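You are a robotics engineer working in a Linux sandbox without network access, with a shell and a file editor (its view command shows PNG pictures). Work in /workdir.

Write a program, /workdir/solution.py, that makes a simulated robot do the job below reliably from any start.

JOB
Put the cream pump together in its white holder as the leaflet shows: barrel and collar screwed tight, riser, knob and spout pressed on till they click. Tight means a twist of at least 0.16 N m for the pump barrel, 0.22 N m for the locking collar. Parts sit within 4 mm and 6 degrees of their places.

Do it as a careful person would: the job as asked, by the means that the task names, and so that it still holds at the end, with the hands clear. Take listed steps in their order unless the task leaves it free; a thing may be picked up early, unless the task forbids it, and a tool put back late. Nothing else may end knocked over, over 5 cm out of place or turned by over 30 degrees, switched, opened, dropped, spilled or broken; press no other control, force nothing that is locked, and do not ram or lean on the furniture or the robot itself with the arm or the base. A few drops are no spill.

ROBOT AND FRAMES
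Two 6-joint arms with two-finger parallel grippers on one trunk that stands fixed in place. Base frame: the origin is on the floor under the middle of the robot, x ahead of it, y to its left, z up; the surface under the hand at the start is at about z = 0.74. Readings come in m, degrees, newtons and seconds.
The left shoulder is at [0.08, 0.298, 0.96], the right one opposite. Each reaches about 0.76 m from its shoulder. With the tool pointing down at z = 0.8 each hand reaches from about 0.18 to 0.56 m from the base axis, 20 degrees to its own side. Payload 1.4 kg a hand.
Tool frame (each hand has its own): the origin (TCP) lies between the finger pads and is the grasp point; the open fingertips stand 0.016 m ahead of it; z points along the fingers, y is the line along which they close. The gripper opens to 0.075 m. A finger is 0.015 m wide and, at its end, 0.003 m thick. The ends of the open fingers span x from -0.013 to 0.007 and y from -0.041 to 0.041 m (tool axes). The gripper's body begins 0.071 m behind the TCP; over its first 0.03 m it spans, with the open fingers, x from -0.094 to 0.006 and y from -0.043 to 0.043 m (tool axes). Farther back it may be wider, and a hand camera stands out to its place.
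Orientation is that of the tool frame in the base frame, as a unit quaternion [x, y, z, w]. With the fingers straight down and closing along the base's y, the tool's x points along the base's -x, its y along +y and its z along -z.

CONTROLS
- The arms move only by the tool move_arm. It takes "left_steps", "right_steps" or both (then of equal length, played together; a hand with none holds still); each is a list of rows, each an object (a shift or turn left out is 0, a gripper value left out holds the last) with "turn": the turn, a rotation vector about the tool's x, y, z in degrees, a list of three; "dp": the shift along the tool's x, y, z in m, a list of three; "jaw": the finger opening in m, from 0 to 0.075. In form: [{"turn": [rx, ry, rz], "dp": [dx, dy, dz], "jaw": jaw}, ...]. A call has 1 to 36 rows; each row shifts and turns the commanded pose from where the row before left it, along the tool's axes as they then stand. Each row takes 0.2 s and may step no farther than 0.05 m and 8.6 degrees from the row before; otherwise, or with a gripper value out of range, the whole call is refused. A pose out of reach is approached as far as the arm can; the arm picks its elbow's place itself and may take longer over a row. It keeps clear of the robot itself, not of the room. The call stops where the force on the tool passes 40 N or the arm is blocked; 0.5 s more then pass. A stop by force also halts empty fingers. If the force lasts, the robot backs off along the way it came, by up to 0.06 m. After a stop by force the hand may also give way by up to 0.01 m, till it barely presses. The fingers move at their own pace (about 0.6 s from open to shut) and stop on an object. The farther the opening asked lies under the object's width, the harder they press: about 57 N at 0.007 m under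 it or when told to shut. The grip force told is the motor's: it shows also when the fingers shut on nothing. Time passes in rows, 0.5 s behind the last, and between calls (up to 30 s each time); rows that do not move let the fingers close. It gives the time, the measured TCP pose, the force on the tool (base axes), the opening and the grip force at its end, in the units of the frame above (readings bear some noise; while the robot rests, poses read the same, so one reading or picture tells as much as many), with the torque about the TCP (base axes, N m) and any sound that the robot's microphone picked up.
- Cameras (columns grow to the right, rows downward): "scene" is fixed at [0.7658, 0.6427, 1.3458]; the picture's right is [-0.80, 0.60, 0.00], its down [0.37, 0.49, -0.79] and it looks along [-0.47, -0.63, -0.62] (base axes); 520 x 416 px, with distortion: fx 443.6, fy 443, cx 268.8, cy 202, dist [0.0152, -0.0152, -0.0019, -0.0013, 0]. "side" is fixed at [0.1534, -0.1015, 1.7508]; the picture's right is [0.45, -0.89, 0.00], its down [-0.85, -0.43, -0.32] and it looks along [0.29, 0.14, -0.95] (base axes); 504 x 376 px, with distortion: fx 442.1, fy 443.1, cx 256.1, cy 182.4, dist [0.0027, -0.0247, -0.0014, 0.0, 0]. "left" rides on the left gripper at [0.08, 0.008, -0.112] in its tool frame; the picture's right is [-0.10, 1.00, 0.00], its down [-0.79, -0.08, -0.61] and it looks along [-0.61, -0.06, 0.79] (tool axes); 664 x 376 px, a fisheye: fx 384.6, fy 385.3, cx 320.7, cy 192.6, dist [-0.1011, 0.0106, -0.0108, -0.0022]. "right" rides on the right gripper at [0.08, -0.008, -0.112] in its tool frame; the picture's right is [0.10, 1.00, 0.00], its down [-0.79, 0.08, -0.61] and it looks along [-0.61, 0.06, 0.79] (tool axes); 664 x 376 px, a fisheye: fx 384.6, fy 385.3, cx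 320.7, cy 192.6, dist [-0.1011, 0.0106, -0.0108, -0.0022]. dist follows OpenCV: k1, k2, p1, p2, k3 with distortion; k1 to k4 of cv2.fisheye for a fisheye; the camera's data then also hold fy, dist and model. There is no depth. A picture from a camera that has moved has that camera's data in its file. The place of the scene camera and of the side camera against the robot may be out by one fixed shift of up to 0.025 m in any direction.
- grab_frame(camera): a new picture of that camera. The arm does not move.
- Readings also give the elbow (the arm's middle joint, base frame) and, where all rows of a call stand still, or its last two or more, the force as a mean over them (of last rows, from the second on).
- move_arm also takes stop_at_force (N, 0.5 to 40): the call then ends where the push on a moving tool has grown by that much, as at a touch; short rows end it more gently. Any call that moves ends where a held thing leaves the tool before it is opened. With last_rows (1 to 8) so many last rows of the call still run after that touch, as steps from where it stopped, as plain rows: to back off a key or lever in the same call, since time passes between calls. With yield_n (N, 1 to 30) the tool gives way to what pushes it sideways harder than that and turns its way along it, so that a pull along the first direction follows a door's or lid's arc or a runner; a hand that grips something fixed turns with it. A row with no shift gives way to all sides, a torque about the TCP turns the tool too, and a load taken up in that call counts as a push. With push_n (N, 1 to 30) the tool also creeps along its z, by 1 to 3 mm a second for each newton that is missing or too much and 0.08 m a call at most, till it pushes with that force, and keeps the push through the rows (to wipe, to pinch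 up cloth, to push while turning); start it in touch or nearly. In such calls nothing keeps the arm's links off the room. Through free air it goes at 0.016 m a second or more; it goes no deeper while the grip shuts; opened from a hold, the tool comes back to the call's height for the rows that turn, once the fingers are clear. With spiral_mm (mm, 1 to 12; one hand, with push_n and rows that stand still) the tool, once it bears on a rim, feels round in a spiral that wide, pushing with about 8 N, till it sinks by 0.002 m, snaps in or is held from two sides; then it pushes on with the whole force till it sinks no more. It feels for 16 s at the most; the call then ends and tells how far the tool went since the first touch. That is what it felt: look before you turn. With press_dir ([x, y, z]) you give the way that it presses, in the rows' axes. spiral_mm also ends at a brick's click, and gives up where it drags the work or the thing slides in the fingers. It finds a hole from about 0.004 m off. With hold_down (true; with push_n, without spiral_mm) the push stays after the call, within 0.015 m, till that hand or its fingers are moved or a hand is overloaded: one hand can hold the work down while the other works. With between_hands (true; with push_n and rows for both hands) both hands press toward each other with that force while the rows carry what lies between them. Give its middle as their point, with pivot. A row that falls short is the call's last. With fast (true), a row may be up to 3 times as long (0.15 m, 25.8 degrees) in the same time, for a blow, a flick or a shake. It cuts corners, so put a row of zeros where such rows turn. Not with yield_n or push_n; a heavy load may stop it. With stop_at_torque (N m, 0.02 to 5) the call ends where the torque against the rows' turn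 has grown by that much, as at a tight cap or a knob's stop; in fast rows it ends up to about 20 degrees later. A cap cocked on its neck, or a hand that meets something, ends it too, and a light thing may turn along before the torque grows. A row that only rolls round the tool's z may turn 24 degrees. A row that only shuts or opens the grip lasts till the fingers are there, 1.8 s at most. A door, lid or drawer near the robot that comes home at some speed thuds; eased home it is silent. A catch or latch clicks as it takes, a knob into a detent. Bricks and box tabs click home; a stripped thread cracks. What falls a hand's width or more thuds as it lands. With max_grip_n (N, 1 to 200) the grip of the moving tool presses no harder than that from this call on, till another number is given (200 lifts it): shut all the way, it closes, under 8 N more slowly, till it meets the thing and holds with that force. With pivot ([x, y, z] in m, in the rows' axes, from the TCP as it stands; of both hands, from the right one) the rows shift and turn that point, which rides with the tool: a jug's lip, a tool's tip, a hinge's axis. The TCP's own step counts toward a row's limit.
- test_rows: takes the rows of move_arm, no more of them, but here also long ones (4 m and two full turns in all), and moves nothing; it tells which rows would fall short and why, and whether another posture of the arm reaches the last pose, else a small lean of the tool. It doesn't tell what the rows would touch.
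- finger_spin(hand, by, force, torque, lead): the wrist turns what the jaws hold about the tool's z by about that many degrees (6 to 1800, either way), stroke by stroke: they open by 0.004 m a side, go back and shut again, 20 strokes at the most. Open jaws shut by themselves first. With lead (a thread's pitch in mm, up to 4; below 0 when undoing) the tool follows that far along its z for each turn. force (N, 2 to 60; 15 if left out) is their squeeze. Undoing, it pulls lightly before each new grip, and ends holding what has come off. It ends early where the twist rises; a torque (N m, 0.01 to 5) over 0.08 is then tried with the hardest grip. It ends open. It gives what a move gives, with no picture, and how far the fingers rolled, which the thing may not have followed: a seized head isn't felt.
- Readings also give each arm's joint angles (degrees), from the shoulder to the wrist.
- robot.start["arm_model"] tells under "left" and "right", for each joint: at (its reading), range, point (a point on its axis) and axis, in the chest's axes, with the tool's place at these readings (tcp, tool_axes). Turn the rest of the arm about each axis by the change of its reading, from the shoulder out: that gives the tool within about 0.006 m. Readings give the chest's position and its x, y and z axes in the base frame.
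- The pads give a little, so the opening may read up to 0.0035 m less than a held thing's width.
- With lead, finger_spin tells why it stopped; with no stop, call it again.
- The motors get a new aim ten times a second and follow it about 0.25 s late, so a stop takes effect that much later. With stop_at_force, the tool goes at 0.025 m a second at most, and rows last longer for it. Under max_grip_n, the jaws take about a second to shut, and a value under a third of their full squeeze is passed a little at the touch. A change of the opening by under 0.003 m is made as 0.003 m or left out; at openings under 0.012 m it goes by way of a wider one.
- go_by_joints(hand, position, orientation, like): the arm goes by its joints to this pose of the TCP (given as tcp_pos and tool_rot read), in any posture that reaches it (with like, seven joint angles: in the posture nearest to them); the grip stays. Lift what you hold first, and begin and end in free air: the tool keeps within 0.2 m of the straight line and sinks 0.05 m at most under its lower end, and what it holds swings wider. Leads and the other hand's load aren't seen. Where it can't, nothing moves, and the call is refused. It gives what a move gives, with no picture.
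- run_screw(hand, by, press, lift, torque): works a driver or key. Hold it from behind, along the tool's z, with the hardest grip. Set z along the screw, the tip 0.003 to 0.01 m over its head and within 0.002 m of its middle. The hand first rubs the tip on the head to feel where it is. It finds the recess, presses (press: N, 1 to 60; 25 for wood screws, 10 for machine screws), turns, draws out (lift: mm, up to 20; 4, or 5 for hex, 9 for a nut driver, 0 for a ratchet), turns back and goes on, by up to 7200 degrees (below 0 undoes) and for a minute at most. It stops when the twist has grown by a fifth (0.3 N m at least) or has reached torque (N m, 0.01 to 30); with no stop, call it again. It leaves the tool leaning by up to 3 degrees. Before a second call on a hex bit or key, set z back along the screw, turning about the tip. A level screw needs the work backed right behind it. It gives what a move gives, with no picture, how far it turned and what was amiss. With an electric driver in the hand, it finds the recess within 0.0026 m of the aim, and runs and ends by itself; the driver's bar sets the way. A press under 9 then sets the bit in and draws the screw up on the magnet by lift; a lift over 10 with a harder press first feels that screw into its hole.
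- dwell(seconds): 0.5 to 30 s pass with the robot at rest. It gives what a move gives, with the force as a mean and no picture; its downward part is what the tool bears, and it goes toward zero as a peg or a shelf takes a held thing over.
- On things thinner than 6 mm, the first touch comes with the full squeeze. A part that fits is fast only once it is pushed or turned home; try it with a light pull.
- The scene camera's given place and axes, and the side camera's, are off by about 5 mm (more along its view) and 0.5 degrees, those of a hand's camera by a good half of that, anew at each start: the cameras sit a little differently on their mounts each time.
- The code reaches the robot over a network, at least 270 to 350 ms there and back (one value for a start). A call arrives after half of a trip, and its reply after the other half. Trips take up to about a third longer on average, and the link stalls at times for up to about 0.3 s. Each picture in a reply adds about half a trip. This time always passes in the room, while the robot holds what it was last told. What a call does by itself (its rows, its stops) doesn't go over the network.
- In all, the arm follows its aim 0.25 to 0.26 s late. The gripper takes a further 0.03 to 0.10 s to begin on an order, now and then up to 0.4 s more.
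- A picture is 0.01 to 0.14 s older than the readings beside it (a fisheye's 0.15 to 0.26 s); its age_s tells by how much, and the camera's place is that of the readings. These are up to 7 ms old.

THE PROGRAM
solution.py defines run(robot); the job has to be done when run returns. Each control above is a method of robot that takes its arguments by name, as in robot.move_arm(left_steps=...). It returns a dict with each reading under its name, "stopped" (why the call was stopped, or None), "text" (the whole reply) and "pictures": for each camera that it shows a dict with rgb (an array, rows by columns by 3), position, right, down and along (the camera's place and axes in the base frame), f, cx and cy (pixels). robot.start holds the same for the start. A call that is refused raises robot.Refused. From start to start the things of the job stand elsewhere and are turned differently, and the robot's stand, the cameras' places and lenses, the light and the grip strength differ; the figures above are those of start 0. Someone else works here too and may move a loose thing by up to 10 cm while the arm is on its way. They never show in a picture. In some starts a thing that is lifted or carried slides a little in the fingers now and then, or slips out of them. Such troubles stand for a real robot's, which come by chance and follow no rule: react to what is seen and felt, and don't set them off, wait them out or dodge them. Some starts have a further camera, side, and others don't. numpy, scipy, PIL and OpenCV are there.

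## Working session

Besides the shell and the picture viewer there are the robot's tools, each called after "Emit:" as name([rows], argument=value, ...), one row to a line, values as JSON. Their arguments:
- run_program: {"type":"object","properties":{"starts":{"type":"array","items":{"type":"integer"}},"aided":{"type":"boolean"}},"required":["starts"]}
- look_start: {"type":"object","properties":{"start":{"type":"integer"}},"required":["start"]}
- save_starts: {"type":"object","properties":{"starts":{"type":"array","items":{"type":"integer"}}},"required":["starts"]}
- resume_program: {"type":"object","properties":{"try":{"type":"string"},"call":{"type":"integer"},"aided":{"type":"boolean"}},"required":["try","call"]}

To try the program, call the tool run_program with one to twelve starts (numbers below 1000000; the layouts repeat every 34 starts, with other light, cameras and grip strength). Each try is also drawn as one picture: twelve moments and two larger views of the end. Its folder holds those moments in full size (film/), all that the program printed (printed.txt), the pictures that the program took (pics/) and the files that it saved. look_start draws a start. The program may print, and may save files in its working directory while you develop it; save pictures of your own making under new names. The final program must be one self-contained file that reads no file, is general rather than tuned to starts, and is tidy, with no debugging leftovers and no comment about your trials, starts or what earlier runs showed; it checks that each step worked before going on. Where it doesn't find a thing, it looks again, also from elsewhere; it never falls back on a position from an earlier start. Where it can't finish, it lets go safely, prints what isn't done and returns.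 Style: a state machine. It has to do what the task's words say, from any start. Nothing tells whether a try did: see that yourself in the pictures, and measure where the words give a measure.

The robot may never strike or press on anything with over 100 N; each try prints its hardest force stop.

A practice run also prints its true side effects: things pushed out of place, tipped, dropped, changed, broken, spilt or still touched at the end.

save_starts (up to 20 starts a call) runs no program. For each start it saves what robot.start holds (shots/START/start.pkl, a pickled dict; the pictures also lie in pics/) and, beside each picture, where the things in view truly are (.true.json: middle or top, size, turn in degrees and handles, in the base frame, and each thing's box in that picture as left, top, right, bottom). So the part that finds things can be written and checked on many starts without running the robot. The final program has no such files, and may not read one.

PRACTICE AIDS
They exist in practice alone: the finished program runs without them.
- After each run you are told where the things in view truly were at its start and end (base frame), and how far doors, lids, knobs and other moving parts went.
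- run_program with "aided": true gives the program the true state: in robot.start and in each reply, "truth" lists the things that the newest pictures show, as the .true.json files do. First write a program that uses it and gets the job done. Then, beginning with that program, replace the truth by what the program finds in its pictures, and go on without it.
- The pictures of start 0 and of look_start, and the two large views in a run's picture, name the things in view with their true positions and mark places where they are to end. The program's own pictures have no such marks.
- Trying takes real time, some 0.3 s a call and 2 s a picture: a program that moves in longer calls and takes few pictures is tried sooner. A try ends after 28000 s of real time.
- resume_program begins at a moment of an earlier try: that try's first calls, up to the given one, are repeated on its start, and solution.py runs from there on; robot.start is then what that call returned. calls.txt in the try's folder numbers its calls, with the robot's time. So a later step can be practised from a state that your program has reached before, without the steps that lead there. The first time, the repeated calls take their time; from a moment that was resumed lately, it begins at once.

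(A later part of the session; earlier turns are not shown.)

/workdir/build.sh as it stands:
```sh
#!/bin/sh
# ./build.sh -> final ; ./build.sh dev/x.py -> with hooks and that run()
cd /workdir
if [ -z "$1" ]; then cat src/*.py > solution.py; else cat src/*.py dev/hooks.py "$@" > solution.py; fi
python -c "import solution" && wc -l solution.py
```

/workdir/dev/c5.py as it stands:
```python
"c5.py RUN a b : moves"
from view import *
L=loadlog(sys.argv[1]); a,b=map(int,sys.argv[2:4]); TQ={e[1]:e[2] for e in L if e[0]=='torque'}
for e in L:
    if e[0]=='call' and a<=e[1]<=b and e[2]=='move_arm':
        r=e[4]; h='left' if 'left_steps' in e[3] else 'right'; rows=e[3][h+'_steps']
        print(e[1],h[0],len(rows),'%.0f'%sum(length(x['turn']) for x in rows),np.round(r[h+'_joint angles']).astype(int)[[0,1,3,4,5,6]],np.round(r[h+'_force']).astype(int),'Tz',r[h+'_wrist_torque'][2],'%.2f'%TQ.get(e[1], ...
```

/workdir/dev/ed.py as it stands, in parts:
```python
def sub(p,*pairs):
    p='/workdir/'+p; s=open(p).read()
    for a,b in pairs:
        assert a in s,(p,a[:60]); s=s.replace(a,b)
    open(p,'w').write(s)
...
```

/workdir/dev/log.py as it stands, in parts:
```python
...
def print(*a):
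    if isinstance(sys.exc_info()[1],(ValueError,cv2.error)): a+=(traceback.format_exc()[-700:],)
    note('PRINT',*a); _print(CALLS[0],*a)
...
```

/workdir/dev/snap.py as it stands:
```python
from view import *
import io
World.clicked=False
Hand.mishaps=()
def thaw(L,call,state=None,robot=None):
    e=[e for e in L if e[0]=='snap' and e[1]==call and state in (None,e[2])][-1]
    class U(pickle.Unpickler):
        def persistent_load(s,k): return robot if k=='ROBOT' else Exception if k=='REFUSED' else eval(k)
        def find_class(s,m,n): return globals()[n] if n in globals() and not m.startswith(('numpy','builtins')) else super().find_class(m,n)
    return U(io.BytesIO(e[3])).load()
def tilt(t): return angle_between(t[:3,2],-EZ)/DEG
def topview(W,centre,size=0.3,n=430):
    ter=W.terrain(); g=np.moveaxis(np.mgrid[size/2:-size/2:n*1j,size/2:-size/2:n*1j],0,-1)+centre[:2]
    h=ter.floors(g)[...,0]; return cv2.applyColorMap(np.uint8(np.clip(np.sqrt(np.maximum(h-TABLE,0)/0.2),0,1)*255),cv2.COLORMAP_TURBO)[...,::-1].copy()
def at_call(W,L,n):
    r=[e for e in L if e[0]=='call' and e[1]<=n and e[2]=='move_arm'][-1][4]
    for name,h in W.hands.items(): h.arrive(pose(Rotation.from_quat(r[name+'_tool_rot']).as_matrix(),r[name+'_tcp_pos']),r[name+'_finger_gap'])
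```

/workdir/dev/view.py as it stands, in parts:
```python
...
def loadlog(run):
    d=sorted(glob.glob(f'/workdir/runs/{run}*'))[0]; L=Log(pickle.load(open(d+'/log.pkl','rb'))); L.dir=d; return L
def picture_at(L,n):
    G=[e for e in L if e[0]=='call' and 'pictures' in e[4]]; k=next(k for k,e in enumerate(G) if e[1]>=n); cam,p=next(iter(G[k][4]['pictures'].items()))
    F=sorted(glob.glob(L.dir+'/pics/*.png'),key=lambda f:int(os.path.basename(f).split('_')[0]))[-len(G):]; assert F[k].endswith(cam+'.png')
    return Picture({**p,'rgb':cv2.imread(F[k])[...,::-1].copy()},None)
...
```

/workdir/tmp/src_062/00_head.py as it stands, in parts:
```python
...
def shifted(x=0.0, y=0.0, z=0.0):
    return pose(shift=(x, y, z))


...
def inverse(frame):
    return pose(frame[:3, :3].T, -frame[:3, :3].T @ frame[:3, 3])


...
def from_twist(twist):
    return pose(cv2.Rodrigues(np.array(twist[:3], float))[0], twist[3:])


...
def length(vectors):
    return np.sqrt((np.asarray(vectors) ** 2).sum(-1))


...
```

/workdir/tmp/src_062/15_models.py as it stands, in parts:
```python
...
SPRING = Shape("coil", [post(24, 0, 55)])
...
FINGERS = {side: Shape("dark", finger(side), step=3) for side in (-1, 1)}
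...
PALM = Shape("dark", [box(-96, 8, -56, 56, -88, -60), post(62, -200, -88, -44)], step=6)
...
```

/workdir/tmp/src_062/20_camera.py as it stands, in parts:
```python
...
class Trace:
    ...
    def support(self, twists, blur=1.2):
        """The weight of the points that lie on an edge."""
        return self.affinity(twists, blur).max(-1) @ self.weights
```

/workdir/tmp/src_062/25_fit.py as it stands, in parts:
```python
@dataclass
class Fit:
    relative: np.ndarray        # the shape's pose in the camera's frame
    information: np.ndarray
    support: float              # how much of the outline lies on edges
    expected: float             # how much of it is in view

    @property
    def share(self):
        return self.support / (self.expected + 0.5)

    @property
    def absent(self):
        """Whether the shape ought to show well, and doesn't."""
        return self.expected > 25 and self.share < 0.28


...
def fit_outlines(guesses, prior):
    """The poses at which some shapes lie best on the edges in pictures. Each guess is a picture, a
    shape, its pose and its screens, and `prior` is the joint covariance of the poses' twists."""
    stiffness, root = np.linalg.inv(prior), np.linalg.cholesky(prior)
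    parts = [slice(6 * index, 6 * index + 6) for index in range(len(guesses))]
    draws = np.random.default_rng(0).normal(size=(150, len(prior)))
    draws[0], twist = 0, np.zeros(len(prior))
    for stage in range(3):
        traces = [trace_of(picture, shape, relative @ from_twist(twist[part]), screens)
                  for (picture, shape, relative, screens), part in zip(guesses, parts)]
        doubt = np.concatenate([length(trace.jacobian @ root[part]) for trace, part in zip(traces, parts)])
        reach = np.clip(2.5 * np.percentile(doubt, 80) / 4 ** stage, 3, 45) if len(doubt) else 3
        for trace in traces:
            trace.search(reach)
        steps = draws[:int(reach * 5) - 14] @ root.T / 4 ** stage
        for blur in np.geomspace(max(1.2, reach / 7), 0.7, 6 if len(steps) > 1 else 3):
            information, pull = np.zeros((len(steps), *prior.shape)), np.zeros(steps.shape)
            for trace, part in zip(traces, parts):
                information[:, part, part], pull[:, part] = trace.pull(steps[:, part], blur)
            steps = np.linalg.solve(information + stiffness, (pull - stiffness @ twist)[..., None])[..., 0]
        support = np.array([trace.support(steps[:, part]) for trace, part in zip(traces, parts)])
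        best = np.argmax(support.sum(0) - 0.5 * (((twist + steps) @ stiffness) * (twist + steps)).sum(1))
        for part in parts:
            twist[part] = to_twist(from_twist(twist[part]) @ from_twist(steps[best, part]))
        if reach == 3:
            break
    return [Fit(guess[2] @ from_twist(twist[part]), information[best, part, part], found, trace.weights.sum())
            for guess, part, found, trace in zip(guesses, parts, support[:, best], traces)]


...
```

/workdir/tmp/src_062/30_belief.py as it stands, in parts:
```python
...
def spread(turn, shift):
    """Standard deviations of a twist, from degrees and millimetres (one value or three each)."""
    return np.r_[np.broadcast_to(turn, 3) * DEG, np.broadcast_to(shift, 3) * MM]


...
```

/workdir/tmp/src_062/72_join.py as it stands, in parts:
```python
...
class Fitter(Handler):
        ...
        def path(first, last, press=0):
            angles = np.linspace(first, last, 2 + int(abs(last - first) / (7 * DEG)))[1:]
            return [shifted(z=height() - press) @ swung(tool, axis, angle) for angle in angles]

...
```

```bash
cd /workdir/dev && python view.py 062_start182 421,421p,424,424p,596,598,601,601p spring 0.1 && cp ../tmp/a.png ../tmp/b.png && python view.py 062_start178 861,862,865,865p,867 spout 0.13 && python c5.py 062_start164 50 56 && python c5.py 062_start164 796 807
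```

```text
51 l 1 0 [-17  60  68  13  95   4] [0 0 1] Tz -0.01 0.00 gap 43.6 [628.1 485.1 775.8] 
52 l 1 0 [-17  60  68  12  95   4] [4 1 0] Tz -0.01 0.00 gap 43.6 [625.9 485.1 773.9] 
53 l 1 0 [-17  60  68  12  95   4] [-2  0 -1] Tz -0.01 0.00 gap 43.6 [626.2 484.9 774.2] 
54 l 1 0 [-17  60  68  13  95   4] [-8 -2  0] Tz -0.01 0.00 gap 35.0 [626.4 484.9 775. ] 
55 l 1 0 [-17  60  68  14  95   4] [-6 -2  2] Tz 0.0 0.00 gap 44.0 [626.  484.4 774.6] 
56 l 17 31 [-45 -12 109  66  91   0] [2 2 2] Tz 0.03 0.00 gap 44.0 [ 233.3  473.8 1008.3] 
796 r 3 16 [ 38  46  69  27  73 -18] [4 2 8] Tz 0.12 0.12 gap 47.6 [487.3  80.2 879.8] 
797 r 3 16 [41 44 73 22 86 -3] [-8 -7  5] Tz 0.15 0.17 gap 47.6 [486.6  81.4 879.6] 
798 r 3 16 [43 45 72 23 98 12] [-3 -4  6] Tz 0.08 0.09 gap 47.6 [487.   81.9 880. ] 
799 r 3 16 [ 46  47  67  29 109  26] [-8 -8  4] Tz 0.13 0.16 gap 47.6 [487.2  81.6 879.8] 
800 r 3 16 [ 47  53  56  41 119  42] [-8 -8  2] Tz 0.12 0.15 gap 47.6 [487.5  81.7 880. ] 
801 r 1 0 [ 47  53  55  42 119  43] [ -8 -11   0] Tz 0.03 0.00 gap 47.6 [486.8  82.9 881.3] 
802 r 1 0 [ 47  53  54  42 119  43] [3 2 0] Tz 0.01 0.00 gap 59.6 [487.3  83.  881.1] 
803 r 14 96 [ 35  62  36  59  56 -51] [-6 -3 -1] Tz -0.03 0.00 gap 59.6 [491.4  77.8 883.1] 
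804 r 1 0 [ 35  62  39  57  56 -51] [11  8  0] Tz -0.02 0.00 gap 59.6 [488.7  76.4 875. ] 
805 r 1 0 [ 35  62  39  56  56 -51] [ 5  4 -1] Tz -0.04 0.00 gap 59.6 [489.7  76.6 875.7] 
806 r 1 0 [ 35  61  40  56  56 -51] [-4 -2  0] Tz 0.02 0.00 gap 55.2 [489.5  76.4 875.8] 
807 r 1 0 [ 35  61  40  56  56 -51] [-4 -3 -1] Tz 0.01 0.00 gap 66.0 [488.8  76.7 875.8] 
```

View /workdir/tmp/b.png

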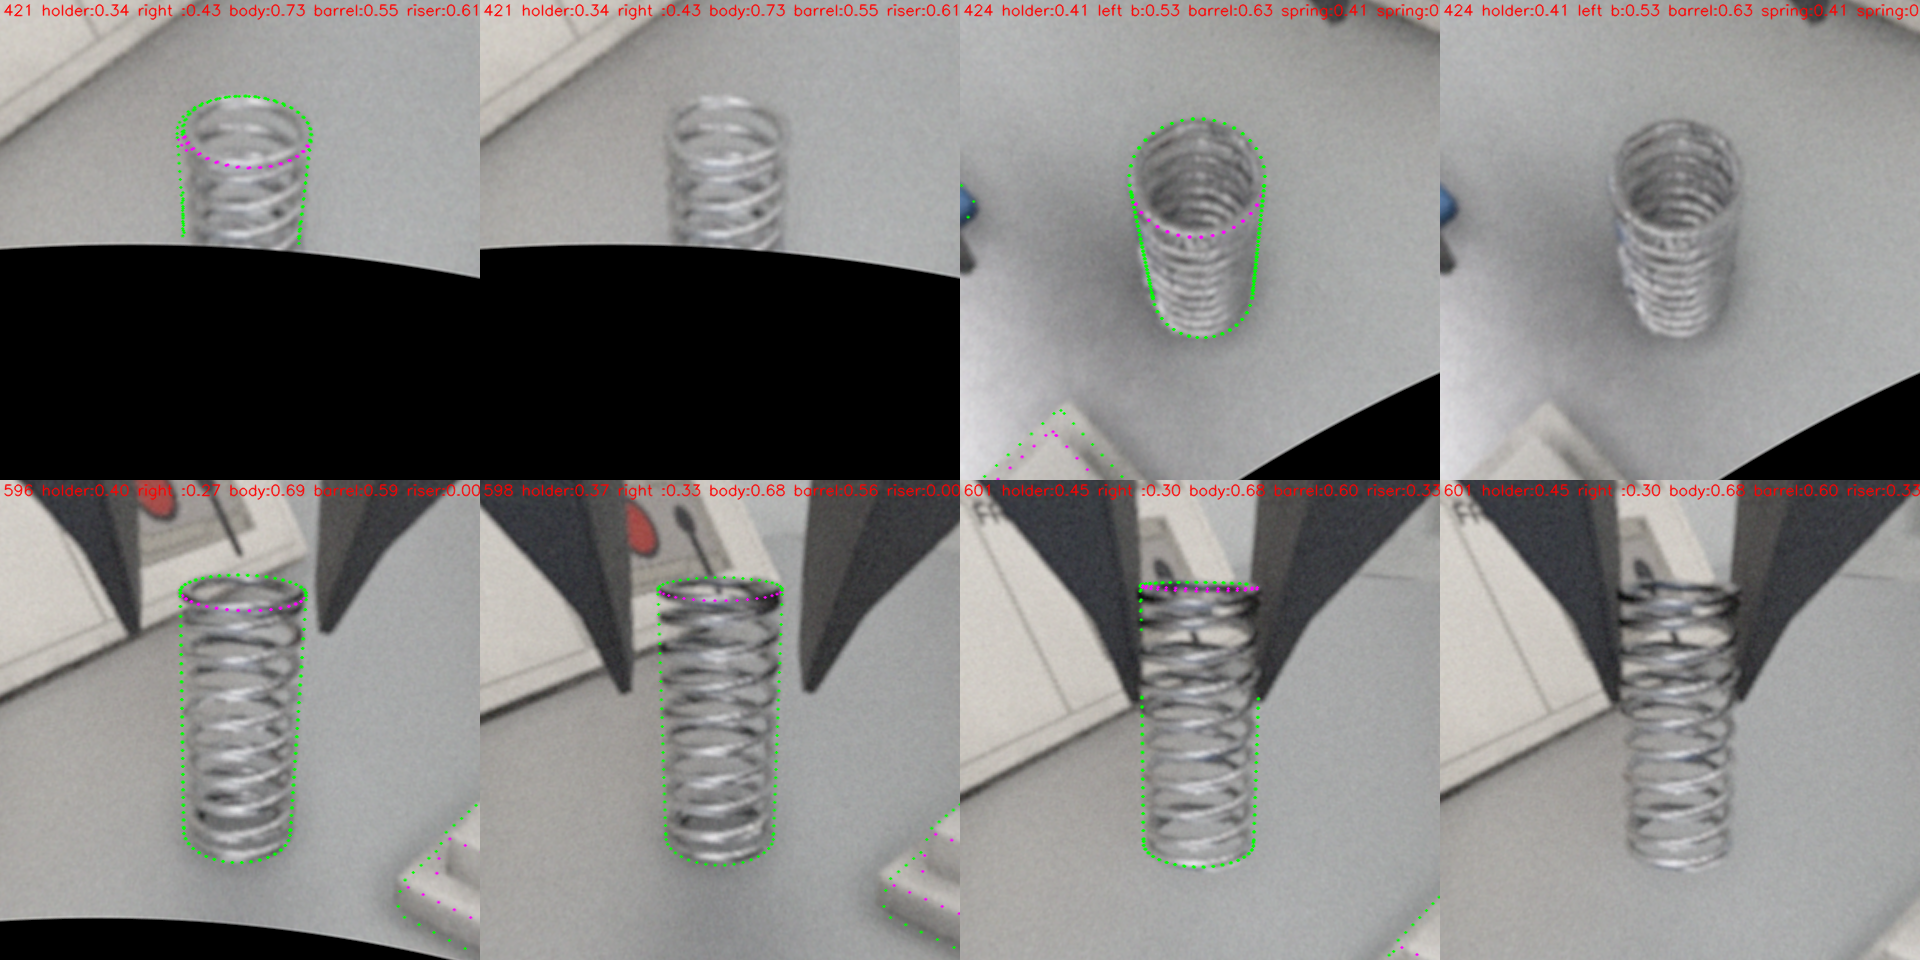

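View /workdir/tmp/a.png

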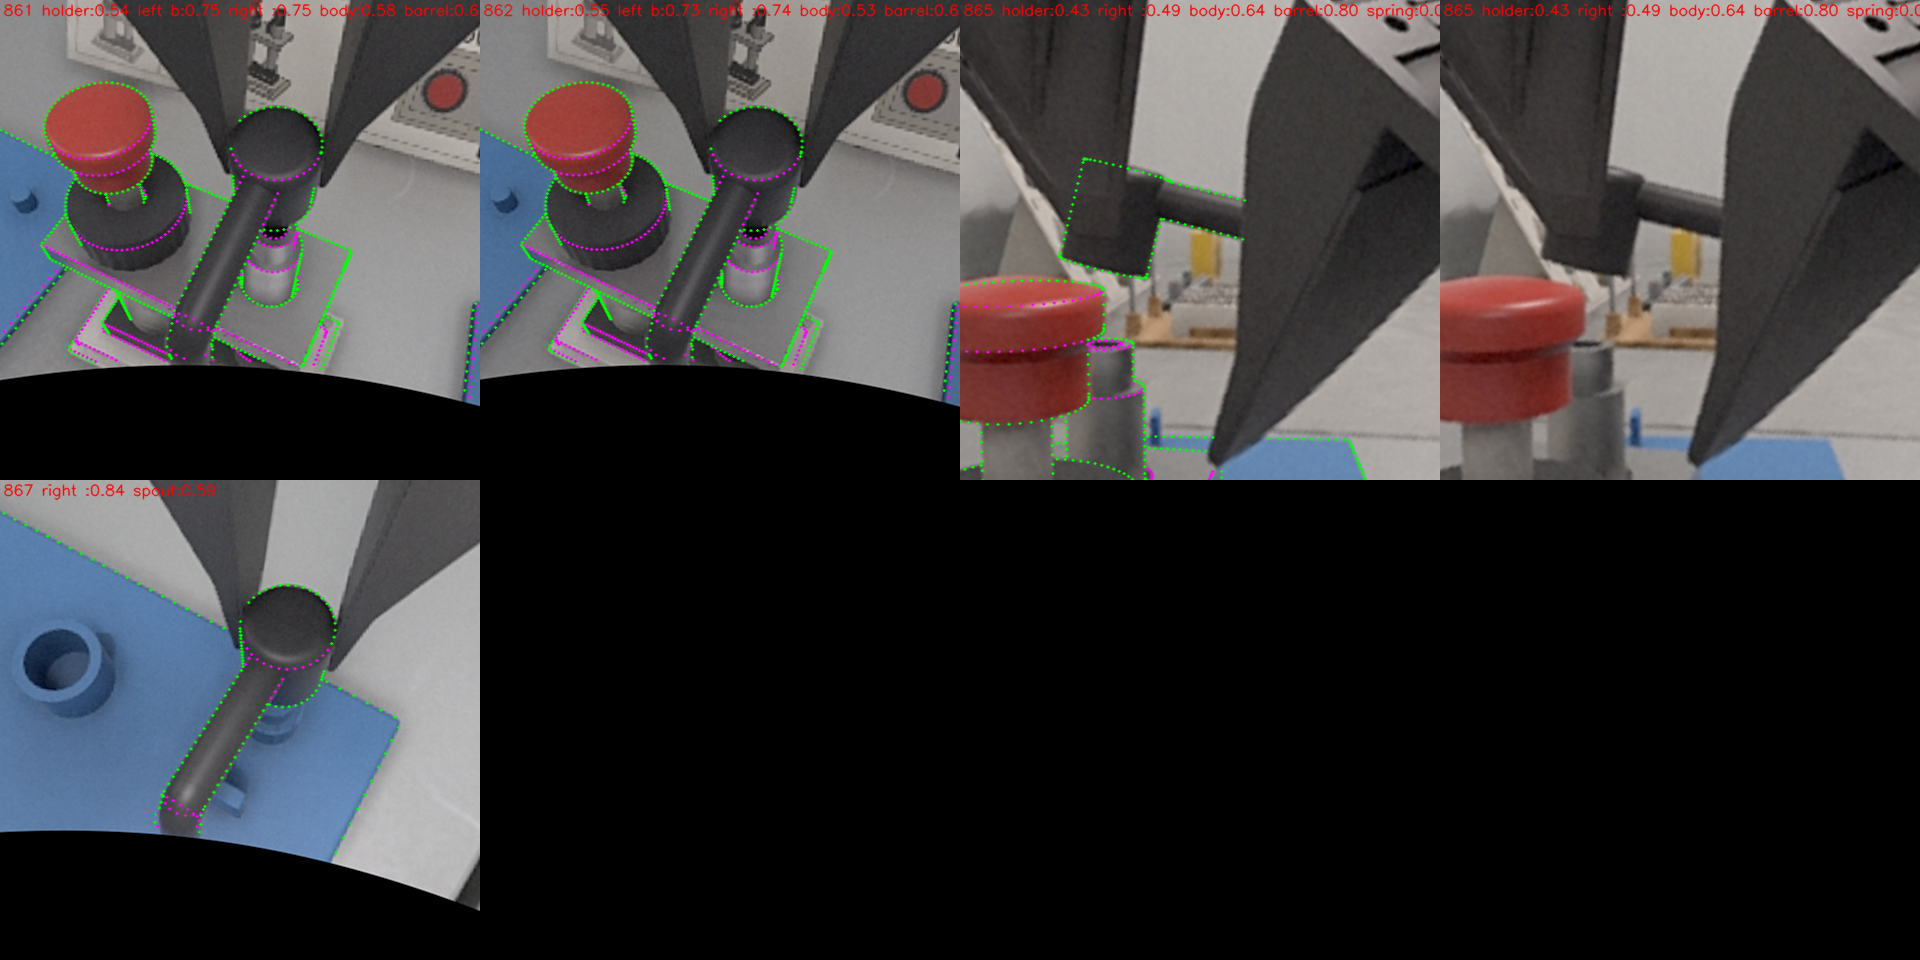

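```bash
cd /workdir && cat src/50_arm.py src/20_camera.py
```

```text
# ---------------------------------------------------------------------------------------------
# Moving an arm.
# ---------------------------------------------------------------------------------------------

class Setback(Exception):
    """Something did not go as planned, and the step has to be tried anew."""


OPEN, SHUT = 0.075, 0.0


def joint_line(start, end, step=5 * DEG):
    count = 1 + int(abs(end - start).max() / step)
    return np.linspace(start, end, count + 1)[1:]


class Arm:
    def __init__(self, robot, world, hand):
        self.robot, self.world, self.hand, self.name = robot, world, hand, hand.name
        self.command, self.reply = hand.reading, robot.start
        self.halted = False
        self.partner = self.load = self.grasp = self.origin = None
        self.parking = np.array([45 * hand.side, -12, 108, 66, 0, 0]) * DEG

    def call(self, control, **arguments):
        reply = self.reply = getattr(self.robot, control)(**arguments)
        for name, hand in self.world.hands.items():
            turn = Rotation.from_quat(reply[name + "_tool_rot"]).as_matrix()
            hand.arrive(pose(turn, reply[name + "_tcp_pos"]), reply[name + "_finger_gap"])
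        self.halted = bool(reply["stopped"]) or "out of reach" in reply["text"]
        if self.halted:
            self.command = self.hand.reading
        self.world.clicked |= "snap" in str(reply.get("heard"))
        if self.load and self.hand.gap < 5 * MM:
            thing, self.load = self.load, None
            thing.lose()
            raise Setback(f"the {thing.name} slipped out of the fingers")

    def force(self):
        return np.array(self.reply[self.name + "_force"])

    def torque_about(self, point):
        """The torque with which the tool turns clockwise about an upright through this point."""
        lever = self.hand.pose()[:3, 3] - point
        return (self.reply[self.name + "_wrist_torque"] + np.cross(lever, self.force()))[2]

    def tool_for(self, place):
        """The tool pose that brings the held thing to this pose."""
        return place @ inverse(self.load.local)

    def play(self, commands, step=0.04, jaw=None, rest=0, **options):
        """Sends the command through these poses. Tells whether it was halted on the way."""
        rows = []
        for goal in commands:
            whole = to_twist(inverse(self.command) @ goal)
            count = 1 + int(max(length(whole[:3]) / (8 * DEG), length(whole[3:]) / step))
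            for remaining in range(count, 0, -1):
                twist = to_twist(inverse(self.command) @ goal) / remaining
                self.command = self.command @ from_twist(twist)
                rows.append({"turn": (twist[:3] / DEG).tolist(), "dp": twist[3:].tolist()})
        rows += [{"turn": [0, 0, 0], "dp": [0, 0, 0]} for _ in range(rest)]
        if jaw is not None:
            rows[0]["jaw"] = float(np.clip(jaw, SHUT, OPEN))
        for first in range(0, len(rows), 36):
            options[self.name + "_steps"] = rows[first:first + 36]
            self.call("move_arm", **options)
            if self.halted:
                break
        return self.halted

    def strain(self):
        """How far the tool is held off its command, in base axes. The arm acts like a spring."""
        return self.hand.reading[:3, 3] - self.command[:3, 3]

    def trim(self, share=0.6):
        """In free air, takes what the tool is off its command for an error of the joints."""
        self.command = blend(self.command, self.hand.reading, share)

    def posture_for(self, tool):
        posture = self.hand.kinematics.solve(tool)
        if self.hand.leeway(posture) < 0:
            raise Setback(f"out of the {self.name} arm's reach")
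        return posture

    def glide(self, *tools, **options):
        """Moves through these true poses in straight lines."""
        return self.play([self.hand.reading_at(self.posture_for(tool)) for tool in tools], **options)

    def push(self, shift, **options):
        """Shifts the command from where it stands, along the true axes of the base."""
        goal = self.hand.reading_at(self.posture_for(shifted(*shift) @ self.hand.pose()))
        return self.play([goal @ inverse(self.hand.reading) @ self.command], **options)

    def settle(self, tool, within=0.6 * MM, point=(0, 0, 0), tries=5):
        """Glides through free air till this point of the tool is there (its height matters less),
        or till the tool bears on something."""
        for _ in range(tries):
            miss = (carry(tool, point) - carry(self.hand.pose(), point)) * (1, 1, 0.4)
            turn = to_twist(inverse(self.hand.pose()) @ tool)[:3]
            if length(miss) < within and length(turn) < 0.7 * DEG or self.force()[2] > 11:
                break
            if self.glide(tool, step=0.015) or length(self.strain()) > 8 * MM:
                raise Setback(f"the {self.name} hand met something")
            self.trim()

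    def jaws(self, gap, **options):
        self.play([self.command], jaw=gap, **options)
        return self.hand.gap

    def ease(self):
        """Stops pressing."""
        if length(self.strain()) > 2 * MM:
            self.play([self.hand.reading], step=5 * MM)

    def release(self, support):
        """Leaves the held thing on another or on the table, and lifts the hand clear."""
        self.ease()
        self.load.attach(support)
        self.load = None
        self.jaws(self.hand.gap + 0.011)
        self.follow(self.way_up(self.hand.posture())[1:3])

    def back_off(self):
        """Lifts the empty hand out from among things."""
        self.ease()
        way = self.way_up(self.hand.posture())
        if len(way) > 1 and self.world.terrain().room(self.hand, way[:1], self.hand.gap) < 5 * MM:
            self.follow(way[1:3])

    def way_up(self, posture):
        """Postures above this one, 20 mm apart, with the tool leaning out where it has to."""
        kinematics, way = self.hand.kinematics, [posture]
        leans = [turned((np.sin(posture[0]), -np.cos(posture[0]), 0), lean * DEG) for lean in range(25)]
        while len(way) < 13:
            tool = shifted(z=0.02) @ kinematics.forward(way[-1])
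            postures = kinematics.solve(np.array([about(tool[:3, 3], lean) @ tool for lean in leans]))
            fine = self.hand.leeway(postures) > min(3 * DEG, self.hand.leeway(way[-1]))
            if not fine.any() or tool[2, 3] > 1.08:
                break
            way.append(postures[fine.argmax()])
        return np.array(way)

    def route(self, goal, jaw=None):
        """Two lists of postures that lead to the goal: up, and then across and down while the
        fingers go to `jaw`. None if all ways are blocked."""
        terrain = self.world.terrain([self.load], self.partner.hand)
        load, gap = self.load and (self.load.shape, self.load.local), self.hand.gap
        gaps = [gap] if jaw is None or abs(jaw - gap) < 3 * MM else np.linspace(gap, jaw, 3)

        def room(postures, openings):
            return np.min([self.hand.spacing(postures, self.partner.hand),
                           *(terrain.room(self.hand, postures, opening, load) for opening in openings)], 0)

        def passable(way, openings):
            rooms = room(way, openings)
            return np.flatnonzero(np.minimum.accumulate(rooms) >= min(rooms[0], 0) - 2 * MM)

        up, down = self.way_up(self.hand.posture()), self.way_up(goal)
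        pairs = sorted(itertools.product(passable(up, gaps[:1]), passable(down, gaps)), key=sum)
        leaving, arriving = room(up, gaps), room(down, gaps)
        for need, (rise, fall) in itertools.product((12 * MM, 5 * MM, 0), pairs):
            if (min(leaving[rise], arriving[fall]) >= need
                    and room(joint_line(up[rise], down[fall], 2 * DEG), gaps).min() >= need):
                first = int(np.argmax(np.minimum.accumulate(leaving[rise::-1])[::-1] >= need))
                way = [*up[1:rise + 1], *joint_line(up[rise], down[fall]), *down[:fall][::-1]]
                return way[:first * (len(gaps) > 1)], way[first * (len(gaps) > 1):]
        return None

    def go(self, goal, jaw=None):
        """Goes to a posture through free air, if there is a way."""
        route = self.route(goal, jaw)
        if route:
            if route[0]:
                self.follow(route[0])
            self.follow(route[1], jaw=jaw)
            if jaw is not None and abs(self.hand.gap - jaw) > 6 * MM:
                self.jaws(jaw)
        return route is not None

    def travel(self, goal, jaw=None):
        """Goes to a posture, after the other arm has made way if it must."""
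        if not self.go(goal, jaw):
            self.partner.park()
            if not self.go(goal, jaw):
                raise Setback(f"no free way for the {self.name} arm")

    def follow(self, postures, **options):
        if self.play([self.hand.reading_at(posture) for posture in postures], rest=2, **options):
            raise Setback(f"the {self.name} arm was stopped")
        self.trim(0.8)

    def above(self, tool, gap, need):
        """The lowest posture over this pose at which the empty hand has that much room."""
        way = self.way_up(self.posture_for(tool))
        roomy = self.world.terrain().room(self.hand, way, gap) > need
        return way[roomy.argmax() if roomy.any() else -1]

    def parked(self):
        return bool(abs(self.hand.posture() - self.parking).max() < 5 * DEG)

    def park(self):
        """Goes out of the way, if need be after the other arm."""
        if not (self.parked() or self.go(self.parking) or self.partner.load):
            self.partner.go(self.partner.parking)
            self.go(self.parking)

    def eye(self):
        return self.hand.camera.pose()[:3, 3]

    def picture(self):
        data = self.robot.grab_frame(camera=self.name)["pictures"][self.name]
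        self.hand.arrive(camera_pose(data) @ inverse(self.hand.mount), self.hand.gap)
        return Picture(data, self.hand.gap)


# ---------------------------------------------------------------------------------------------
# Pictures, and the fit of a shape's outline to them.
# ---------------------------------------------------------------------------------------------

class Lens:
    def __init__(self, data):
        self.focal = np.array([data["f"], data["fy"]])
        self.centre = np.array([data["cx"], data["cy"]])
        self.bend = np.r_[np.asarray(data["dist"])[::-1], 1]
        self.size = np.array(np.shape(data["rgb"])[1::-1])

    def project(self, points):
        off_axis = length(points[..., :2]) + 1e-12
        angle = np.arctan2(off_axis, points[..., 2])
        radius = angle * np.polyval(self.bend, np.minimum(angle, 1.1) ** 2)
        return points[..., :2] * (radius / off_axis)[..., None] * self.focal + self.centre

    def shows(self, pixels, margin=3):
        within = ((pixels > margin) & (pixels < self.size - 1 - margin)).all(-1)
        return within & (length((pixels - self.centre) / self.focal) < 0.85)


class Picture(Lens):
    """A fisheye picture with the opening of the fingers in it."""

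    def __init__(self, data, gap):
        super().__init__(data)
        self.rgb, self.gap = np.asarray(data["rgb"]), gap

    @property
    @lru_cache(maxsize=4)
    def slopes(self):
        """The colour gradients along the columns and rows, and the size of their grain."""
        smooth = cv2.GaussianBlur(self.rgb.astype(np.float32), (0, 0), 0.8)
        slopes = [cv2.Scharr(smooth, -1, dx, 1 - dx, scale=1 / 32) for dx in (1, 0)]
        unclipped = (smooth.max(2) < 245) & (smooth.max(2) > 50)
        return *slopes, float(np.median(abs(slopes[0][unclipped])))


def sample(image, pixels):
    if not len(pixels):
        return np.zeros(pixels.shape[:-1] + image.shape[2:], image.dtype)
    flat = pixels.reshape(len(pixels), -1, 2).astype(np.float32)
    values = cv2.remap(image, flat, None, cv2.INTER_LINEAR, borderMode=cv2.BORDER_REPLICATE)
    return values.reshape(pixels.shape[:-1] + image.shape[2:])


# The change of colour on leaving a shape of that tone.
LEAVING = {"dark": (0.33, 0.33, 0.33), "blue": (0.7, 0, -0.7), "red": (-0.3, 0.55, 0.4)}


class Trace:
    """An outline laid over a picture, with the likeliest edges across each of its points."""
    CHOICES = 4

    def __init__(self, picture, shape, outline, relative):
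        self.picture, self.shape, self.outline = picture, shape, outline
        points = carry(relative, outline.points)
        self.pixels = picture.project(points)
        self.scale = picture.focal[0] / length(carry(relative, shape.centre))
        moves = np.stack([picture.project(points + 1e-4 * axis) - self.pixels
                          for axis in relative[:3, :3].T], 1) / 1e-4
        self.stride = np.einsum("nkp,nk->np", moves, outline.ways) * shape.step
        across = unit(self.stride[:, ::-1] * (1, -1))
        outward = np.einsum("nkp,nk,np->n", moves, outline.normals, across)
        self.across = across * np.where(outward < 0, -1, 1)[:, None]
        rate = np.einsum("nkp,np->nk", moves, self.across)
        self.jacobian = np.c_[np.cross(outline.points, rate), rate]
        self.weights = np.minimum(length(self.stride) / 8, 1)
        if shape.tone in LEAVING:
            self.weights *= np.where(outline.outer, 1, 0.4)
        elif shape.tone == "coil":
            self.weights *= outline.outer

    def slopes(self, offsets, strides):
        """The colour gradients across and along each point, at offsets across and strides along."""
        pixels = (self.pixels[:, None, None] + self.across[:, None, None] * offsets[:, None]
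                  + self.stride[:, None, None] * np.array(strides)[:, None, None])
        gx, gy = (sample(image, pixels) for image in self.picture.slopes[:2])
        nx, ny = self.across.T[..., None, None, None]
        return gx * nx + gy * ny, gy * nx - gx * ny

    def contrast(self, offsets):
        """The strength of an edge of the expected kind at these offsets across each point."""
        normal, sideways = (slope.mean(1) for slope in self.slopes(offsets, (-0.4, 0, 0.4)))
        strength = length(normal) / 3 ** 0.5
        if self.shape.tone == "coil":
            return self.coil_contrast(offsets, strength)
        if self.shape.tone in LEAVING:
            strength = np.where(self.outline.outer[:, None], normal @ LEAVING[self.shape.tone], strength)
        return strength - 0.7 * length(sideways) / 3 ** 0.5

    def coil_contrast(self, offsets, strength):
        """A spring ends where its turns do: it is busy within and calm without."""
        turns = abs(self.slopes(offsets, np.linspace(-1.7, 1.7, 9))[1].mean(-1)).mean(1)
        sides = -14 * np.gradient(np.sqrt(turns + self.picture.slopes[2]), offsets, axis=1)
        beyond = np.max([abs(self.slopes(offsets + gap, (0,))[0].mean((1, 3)))
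                         for gap in 3 + np.arange(5) * MM * self.scale], 0)
        ends = (strength - beyond) * self.outline.outer[:, None]
        return np.where(abs(self.outline.ways[:, 2:]) > 0.5, sides, ends)

    def search(self, reach):
        offsets = np.arange(-reach - 1.5, reach + 1.6, 0.5)
        contrast = np.maximum(self.contrast(offsets), 0)
        before, here, after = contrast[:, :-2], contrast[:, 1:-1], contrast[:, 2:]
        peaks = np.where((here > before) & (here >= after), here, 0)
        places = offsets[1:-1] + 0.25 * (before - after) / np.minimum(before - 2 * here + after, -1e-6)
        faint = 0.8 + 2 * self.picture.slopes[2]
        merit = peaks ** 2 / (peaks ** 2 + faint ** 2) * (0.6 + 0.4 * peaks / (peaks + 4 * faint))
        best = np.argsort(-merit, 1)[:, :self.CHOICES]
        self.merits = np.take_along_axis(merit, best, 1)
        self.offsets = np.where(self.merits > 0, np.take_along_axis(places, best, 1), 0)

    def affinity(self, twists, blur):
        misses = self.offsets - (twists @ self.jacobian.T)[..., None]
        return self.merits * np.exp(-0.5 * (misses / blur) ** 2)

    def pull(self, twists, blur):
        """The normal equations that draw each of these twists toward the edges near it."""
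        share = self.affinity(twists, blur) ** 2
        share *= self.weights[:, None] / (share.sum(-1, keepdims=True) + 0.05) / blur ** 2
        return ((self.jacobian.T * share.sum(-1)[:, None]) @ self.jacobian,
                (share * self.offsets).sum(-1) @ self.jacobian)

    def support(self, twists, blur=1.2):
        """The weight of the points that lie on an edge."""
        return self.affinity(twists, blur).max(-1) @ self.weights
```

```bash
cd /workdir/dev && cat > e3.py <<'EOF'
from view import *
for d in sorted(glob.glob('/workdir/runs/0[3-6]*')):
    if not os.path.exists(d+'/notes.txt') or not os.path.exists(d+'/log.pkl'): continue
    ns=[int(l.split()[0]) for l in open(d+'/notes.txt') if 'Setback: missed' in l]
    if not ns: continue
    L=loadlog(os.path.basename(d)); C={e[1]:e for e in L if e[0]=='call'}
    for n in ns:
        txt=[l for l in open(d+'/notes.txt') if l.startswith('%d PRINT'%n)][0].split('missed')[1].strip()
        out=[]
        for k in range(n-2,n+1):
            if k in C and C[k][2]=='move_arm':
                h='left' if 'left_steps' in C[k][3] else 'right'; r=C[k][4]; out.append('%.1f/%.0fN/t%.1f'%(r[h+'_finger_gap']*1e3,r[h+'_finger_force'],r['time_s']))
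        print(os.path.basename(d),n,txt,*out)
EOF
python e3.py; grep -n "holds_at" -A4 ../src/55_grasp.py; grep -n "holds_at" ../src/*.py
```

```text
031_start1 912 the barrel. 75.0/0N/t1882.4 0.0/41N/t1883.8 52.7/0N/t1885.2
034_start50 518 the collar. 61.2/0N/t885.2 0.0/39N/t886.6 61.6/0N/t888.0
054_start13 482 the riser. 33.8/0N/t1048.5 0.0/46N/t1049.8 34.1/0N/t1051.2
057_start19 202 the second ball. 0.0/42N/t442.8 26.0/0N/t444.0
062_start164 55 the body. 43.6/0N/t148.3 35.0/58N/t149.6 44.0/0N/t151.7
062_start164 806 the collar. 59.6/0N/t1446.7 59.6/0N/t1447.7 55.2/58N/t1449.5
51:    def holds_at(self, gap):
52-        return -0.0045 < gap - self.width < 0.002
53-
54-
55-@lru_cache
../src/55_grasp.py:51:    def holds_at(self, gap):
../src/70_cell.py:109:        if not grasp.holds_at(arm.jaws(SHUT, max_grip_n=GENTLE if in_ring else FIRM)):
../src/70_cell.py:180:            if not grasp.holds_at(arm.jaws(SHUT, max_grip_n=FIRM)):
../src/72_join.py:178:        if not arm.grasp.holds_at(arm.jaws(SHUT)):
```

```bash
cd /workdir/dev && cat > e4.py <<'EOF'
"spring share present vs absent"
from view import *
rng=np.random.default_rng(0); P=[];A=[]
for d in sorted(glob.glob('/workdir/runs/05[1259]*')+glob.glob('/workdir/runs/062*')+glob.glob('/workdir/runs/055*')):
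    if not os.path.exists(d+'/log.pkl'): continue
    L=loadlog(os.path.basename(d))
    looks=[e[1] for e in L if e[0]=='note' and 'look' in e[2] and e[2].split()[2:3]==['spring'] and ' t' in e[2]]
    sh=[]
    for n in looks[:3]:
        e=[e for e in L if e[0]=='fit' and e[1]==n and e[3]=='spring']
        if not e: continue
        e=e[-1]; sh.append(e[6]); p=picture_at(L,n)
        hand=inverse(e[8])@e[10]; scr=[(PALM,hand)]+[(FINGERS[s],hand@shifted(y=s*e[9]/2)) for s in (-1,1)]
        for _ in range(4):
            a=rng.uniform(0,6.28); rel=inverse(e[8])@shifted(*0.05*np.r_[np.cos(a),np.sin(a),0])@e[8]@e[5]
            f,=fit_outlines([(p,SPRING,rel,scr)],np.diag(spread((2.5,2.5,8),(8,8,2.5))**2))
            if f.expected>15: A.append(f.share)
    if sh: P.append(sh[0])
print('present first look',np.sort(P).round(2)); print('absent',len(A),np.percentile(A,[10,25,50,75,85,90,95,99]).round(2))
EOF
python e4.py
```

```text
present first look [0.   0.   0.34 0.38 0.39 0.41 0.41 0.43 0.45 0.45 0.45 0.46 0.47 0.47 0.48 0.49 0.49 0.49 0.49 0.49 0.49 0.5  0.5  0.5  0.5  0.51 0.51 0.51 0.52 0.52 0.52 0.52 0.53
 0.53 0.53 0.54 0.54 0.54 0.54 0.54 0.55 0.55 0.55 0.56 0.56 0.56 0.57 0.57 0.58 0.58 0.58 0.59 0.59 0.59 0.6  0.6  0.6  0.61 0.62 0.62 0.65 0.68 0.68 0.72]
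absent 712 [0.05 0.08 0.12 0.17 0.2  0.23 0.27 0.33]
```

```bash
cd /workdir/dev && cat > e5.py <<'EOF'
from view import *
R=[]
for d in sorted(glob.glob('/workdir/runs/05[1259]*')+glob.glob('/workdir/runs/062*')):
    if not os.path.exists(d+'/log.pkl'): continue
    L=loadlog(os.path.basename(d))
    held={e[1] for e in L if e[0]=='note' and 'look' in e[2] and 'spring' in e[2] and ' t' not in e[2]}
    for e in L:
        if e[0]=='fit' and e[3]=='spring' and e[1] in held and e[7]>8:
            d0=(inverse(e[4])@e[5]); R.append((e[6],length(d0[:2,3])*1e3,abs(d0[2,3])*1e3))
R=np.array(R)
for a,b in ((0,.25),(.25,.336),(.336,.42),(.42,.5),(.5,1)):
    m=(R[:,0]>=a)&(R[:,0]<b); print(a,b,m.sum(),'foot sideways',np.percentile(R[m,1],[50,90,99]).round(1) if m.any() else '','axial',np.percentile(R[m,2],[50,90,99]).round(1) if m.any() else '')
EOF
python e5.py; python view.py 062_start164 48,50 body 0.16; cp ../tmp/a.png ../tmp/b.png; python - <<'EOF'
from view import *
L=loadlog('062_start164'); C={e[1]:e for e in L if e[0]=='call'}
for n in (54,806): print(n,{k:v for k,v in C[n][4].items() if k in('text','stopped','heard')}, C[n][3])
g=[(e[1],e[4][h+'_finger_gap'],e[4][h+'_finger_force']) for e in L if e[0]=='call' and e[2]=='move_arm' for h in('left','right') if h+'_steps' in e[3] and e[3][h+'_steps'][0].get('jaw')==0]
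print([(n,round(a*1e3,1),round(f)) for n,a,f in g])
EOF
```

```text
0 0.25 0 foot sideways  axial 
0.25 0.336 7 foot sideways [2.4 5.8 7.5] axial [2.1 3.9 5.1]
0.336 0.42 80 foot sideways [ 2.9  8.3 13.1] axial [1.2 4.2 5.9]
0.42 0.5 206 foot sideways [ 3.2  8.9 12.8] axial [1.3 4.  6.4]
0.5 1 274 foot sideways [ 3.  8. 14.] axial [1.8 5.2 6.8]
54 {'stopped': None} {'max_grip_n': 200, 'left_steps': [{'turn': [0.0, 0.0, 0.0], 'dp': [0.0, 0.0, 0.0], 'jaw': 0.0}]}
806 {'stopped': None} {'right_steps': [{'turn': [0.0, 0.0, 0.0], 'dp': [0.0, 0.0, 0.0], 'jaw': 0.0}]}
[(54, 35.0, 58), (104, 31.4, 58), (136, 12.4, 57), (169, 12.0, 58), (202, 40.4, 58), (234, 39.8, 58), (248, 39.6, 58), (261, 40.0, 58), (275, 40.2, 58), (289, 40.4, 58), (303, 40.2, 58), (317, 39.4, 58), (330, 39.8, 58), (342, 39.8, 58), (359, 20.8, 58), (416, 22.6, 58), (476, 13.0, 57), (521, 55.6, 58), (570, 55.6, 58), (661, 47.2, 58), (712, 47.2, 58), (724, 47.6, 58), (735, 47.8, 58), (747, 47.6, 58), (759, 46.6, 58), (771, 47.2, 58), (782, 47.6, 58), (794, 47.6, 58), (806, 55.2, 58), (823, 47.6, 58), (833, 47.2, 58), (848, 47.6, 58), (857, 47.2, 58), (876, 34.8, 58), (935, 23.8, 58)]
```

```bash
cd /workdir/dev && python - <<'EOF'
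from ed import sub
sub('src/25_fit.py',('''class Fit:
    relative:''','''class Fit:
    shape: Shape
    relative:'''),
('''        return self.support / (self.expected + 0.5)
''','''        """The support against the most that it could be. A spring's outline has gaps."""
        return self.support / (self.expected + 0.5) / (0.8 if self.shape is SPRING else 1)
'''),
('''    return [Fit(guess[2] @ from_twist(twist[part]), information[best, part, part], found, trace.weights.sum())
            for guess, part, found, trace in zip(guesses, parts, support[:, best], traces)]''',
'''    return [Fit(trace.shape, guess[2] @ from_twist(twist[part]), information[best, part, part], found,
                trace.weights.sum())
            for guess, part, found, trace in zip(guesses, parts, support[:, best], traces)]'''))
EOF
grep -n "Fit(" *.py ../src/*.py | head; awk 'length>110' ../src/*.py; n(){ awk -v a=$2 -v b=$3 '$1>=a && $1<=b' ../runs/062_start$1/notes.txt | grep -v "^[0-9]*      " | cut -c1-175; echo; }; n 182 808 1052 | grep -v look; python tq3.py 062
```

```text
mock.py:27:def fit(self,sights,wobble): return [Fit(seen(v.camera,t),np.diag(1/spread(0.5,0.3)**2),30,50) for v,t in sights]
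var_a.py:27:    return [Fit(guess[2] @ from_twist(twist[part]), information[best, part, part], found, trace.weights.sum())
../src/25_fit.py:75:    return [Fit(trace.shape, guess[2] @ from_twist(twist[part]), information[best, part, part], found,
808   < measure True [ 0.8  9.9 -0.4 -1.6  0.3  0.1] strain [0.4 0.3 0. ] F [-1. -0. -2.] gap 66.4
808 == advance cover t=1554 cpu=254 mem=313
808 PRINT The cover is in place.
808 == plan collar t=1554 cpu=254 mem=313
808   plan collar [ 652. -333.  751.] t1 y83 | right cost 5.5 at [ 0.  0. 14.] tilt 39>40 seat
808 == fetch collar t=1554 cpu=255 mem=314
817   < grip strain [ 1.3 -1.2  0.1] F [0. 0. 2.] gap 47.6 off [ 0.3 -0.1 -0.   0.6  2.1 -0.3]
819 == insert collar t=1575 cpu=257 mem=314
821 == enter collar t=1581 cpu=257 mem=314
823   < watch left True
832   < align None [-0.1 -0.1  0.   0.   0.2 58.1] strain [-0.  -0.1 -1. ] F [7. 4. 1.] gap 47.6
832   < offer None [-0.1 -0.1  0.   0.   0.2 58.1] strain [-0.  -0.1 -1. ] F [7. 4. 1.] gap 47.6
846   > peck [-0.5  0.2 -0.  -1.1 -1.  13.5] strain [1.2 0.6 5.5] F [2. 1. 7.] gap 47.6
865   < align None [ 0.3  0.   0.  -0.3  0.9 16.8] strain [ 0.  -0.4  0. ] F [2. 1. 2.] gap 47.6
866   < peck True [ 0.6 -0.2 -0.   0.5  1.4  9.1] strain [-0.9 -1.   2.1] F [-1. -1.  4.] gap 47.6
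867   < lower True [ 0.4 -0.1  0.   0.5  1.2  8.9] strain [-0.8 -0.9  2.9] F [-0. -1.  5.] gap 47.6
867 == fasten collar t=1632 cpu=261 mem=314
1044   < screw True [ -1.6   3.6   0.  -17.2  -3.3 -11.1] strain [-4.4  0.3  3.2] F [ 4. -1. 10.] gap 47.6
1044 == check collar t=1900 cpu=262 mem=315
1049   < watch right True
1050   < measure True [-0.7 -0.4  0.  -0.1  0.1  1.5] strain [0.7 0.5 0.7] F [ 0. -0.  2.] gap 74.8
1050 == advance collar t=1912 cpu=264 mem=315
1050 PRINT The collar is in place.
1050 == plan knob t=1912 cpu=264 mem=315
1050   plan knob [ 566. -117.  752.] t0 y40 | right cost 1.9 at [ 0.  0. 18.] tilt 40>40 seat
1050 == fetch knob t=1912 cpu=264 mem=316

start164 bar | 12 32 36 39 40 35 1082:99 | 15 12 1089:119
start164 col | 23 28 34 56 265:75 | 38 40 47 274:92
start173 bar 15 30 34 1093:70 | 18 69 1099:102
start173 col 19 42 47 58 62 61 68 1109:74 | 29 1113:99
start177 bar 25 32 | 32 34 37 1077:74 | 57 1080:119
start177 col 20 27 17 20 27 28 28 38 48 49 62 67 1104:74 | 41 1108:96
start178 bar .. 24 20 21 22 16 13 6 4 | 11 26 34 41 40 41 43 21 10 31 1110:98 | 1111:105
start178 col 23 28 23 26 23 26 28 34 32 35 46 53 53 59 63 69 68 1104:72 | 32 61 1110:86
start179 bar 23 30 36 34 27 24 24 32 61 1094:80 | 21 61 1100:75
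start179 col 19 29 25 27 27 29 25 30 33 30 31 34 36 31 38 45 47 55 55 61 65 1102:74 | 30 69 1108:80
start180 bar 12 26 27 28 34 40 39 42 42 1094:128 | 51 49 47 17 9 14 51 54 57 61 1116:87
start180 col 12 34 37 50 35 59 40 1105:74 | 45 1109:79
start181 bar 18 31 40 40 1064:91 | 58 1067:82
start181 col 17 1098:74 | 28 43 52 54 58 67 1111:71
start182 bar 16 26 21 27 24 27 34 39 38 40 44 64 1153:78 | 45 61 32 32 21 27 1169:72
start182 col .. 12 31 35 20 19 27 31 36 54 44 58 56 65 66 68 1155:79 | 33 65 67 1162:75
start183 bar | 20 37 36 67 1097:82 | 38 1101:79
start183 col 18 30 47 36 29 33 51 64 1113:71 | 52 68 1117:97
start184 bar | 15 27 29 34 40 36 36 1074:100 | 67 67 1079:71
start184 col 10 31 29 41 57 69 1102:79 | 30 54 63 1109:80
```

```bash
cd /workdir && sed -i 's/return \[Fit(seen(v.camera,t)/return [Fit(t.shape,seen(v.camera,t)/' dev/mock.py && ./build.sh dev/log.py && cd dev && python mock.py 032_start34 | tail -3; cd /workdir; grep -c "RESUME=('" solution.py
```

```text
2987 solution.py
The spout is in place.
The pump is together.
032_start34 478 45s 
0
```

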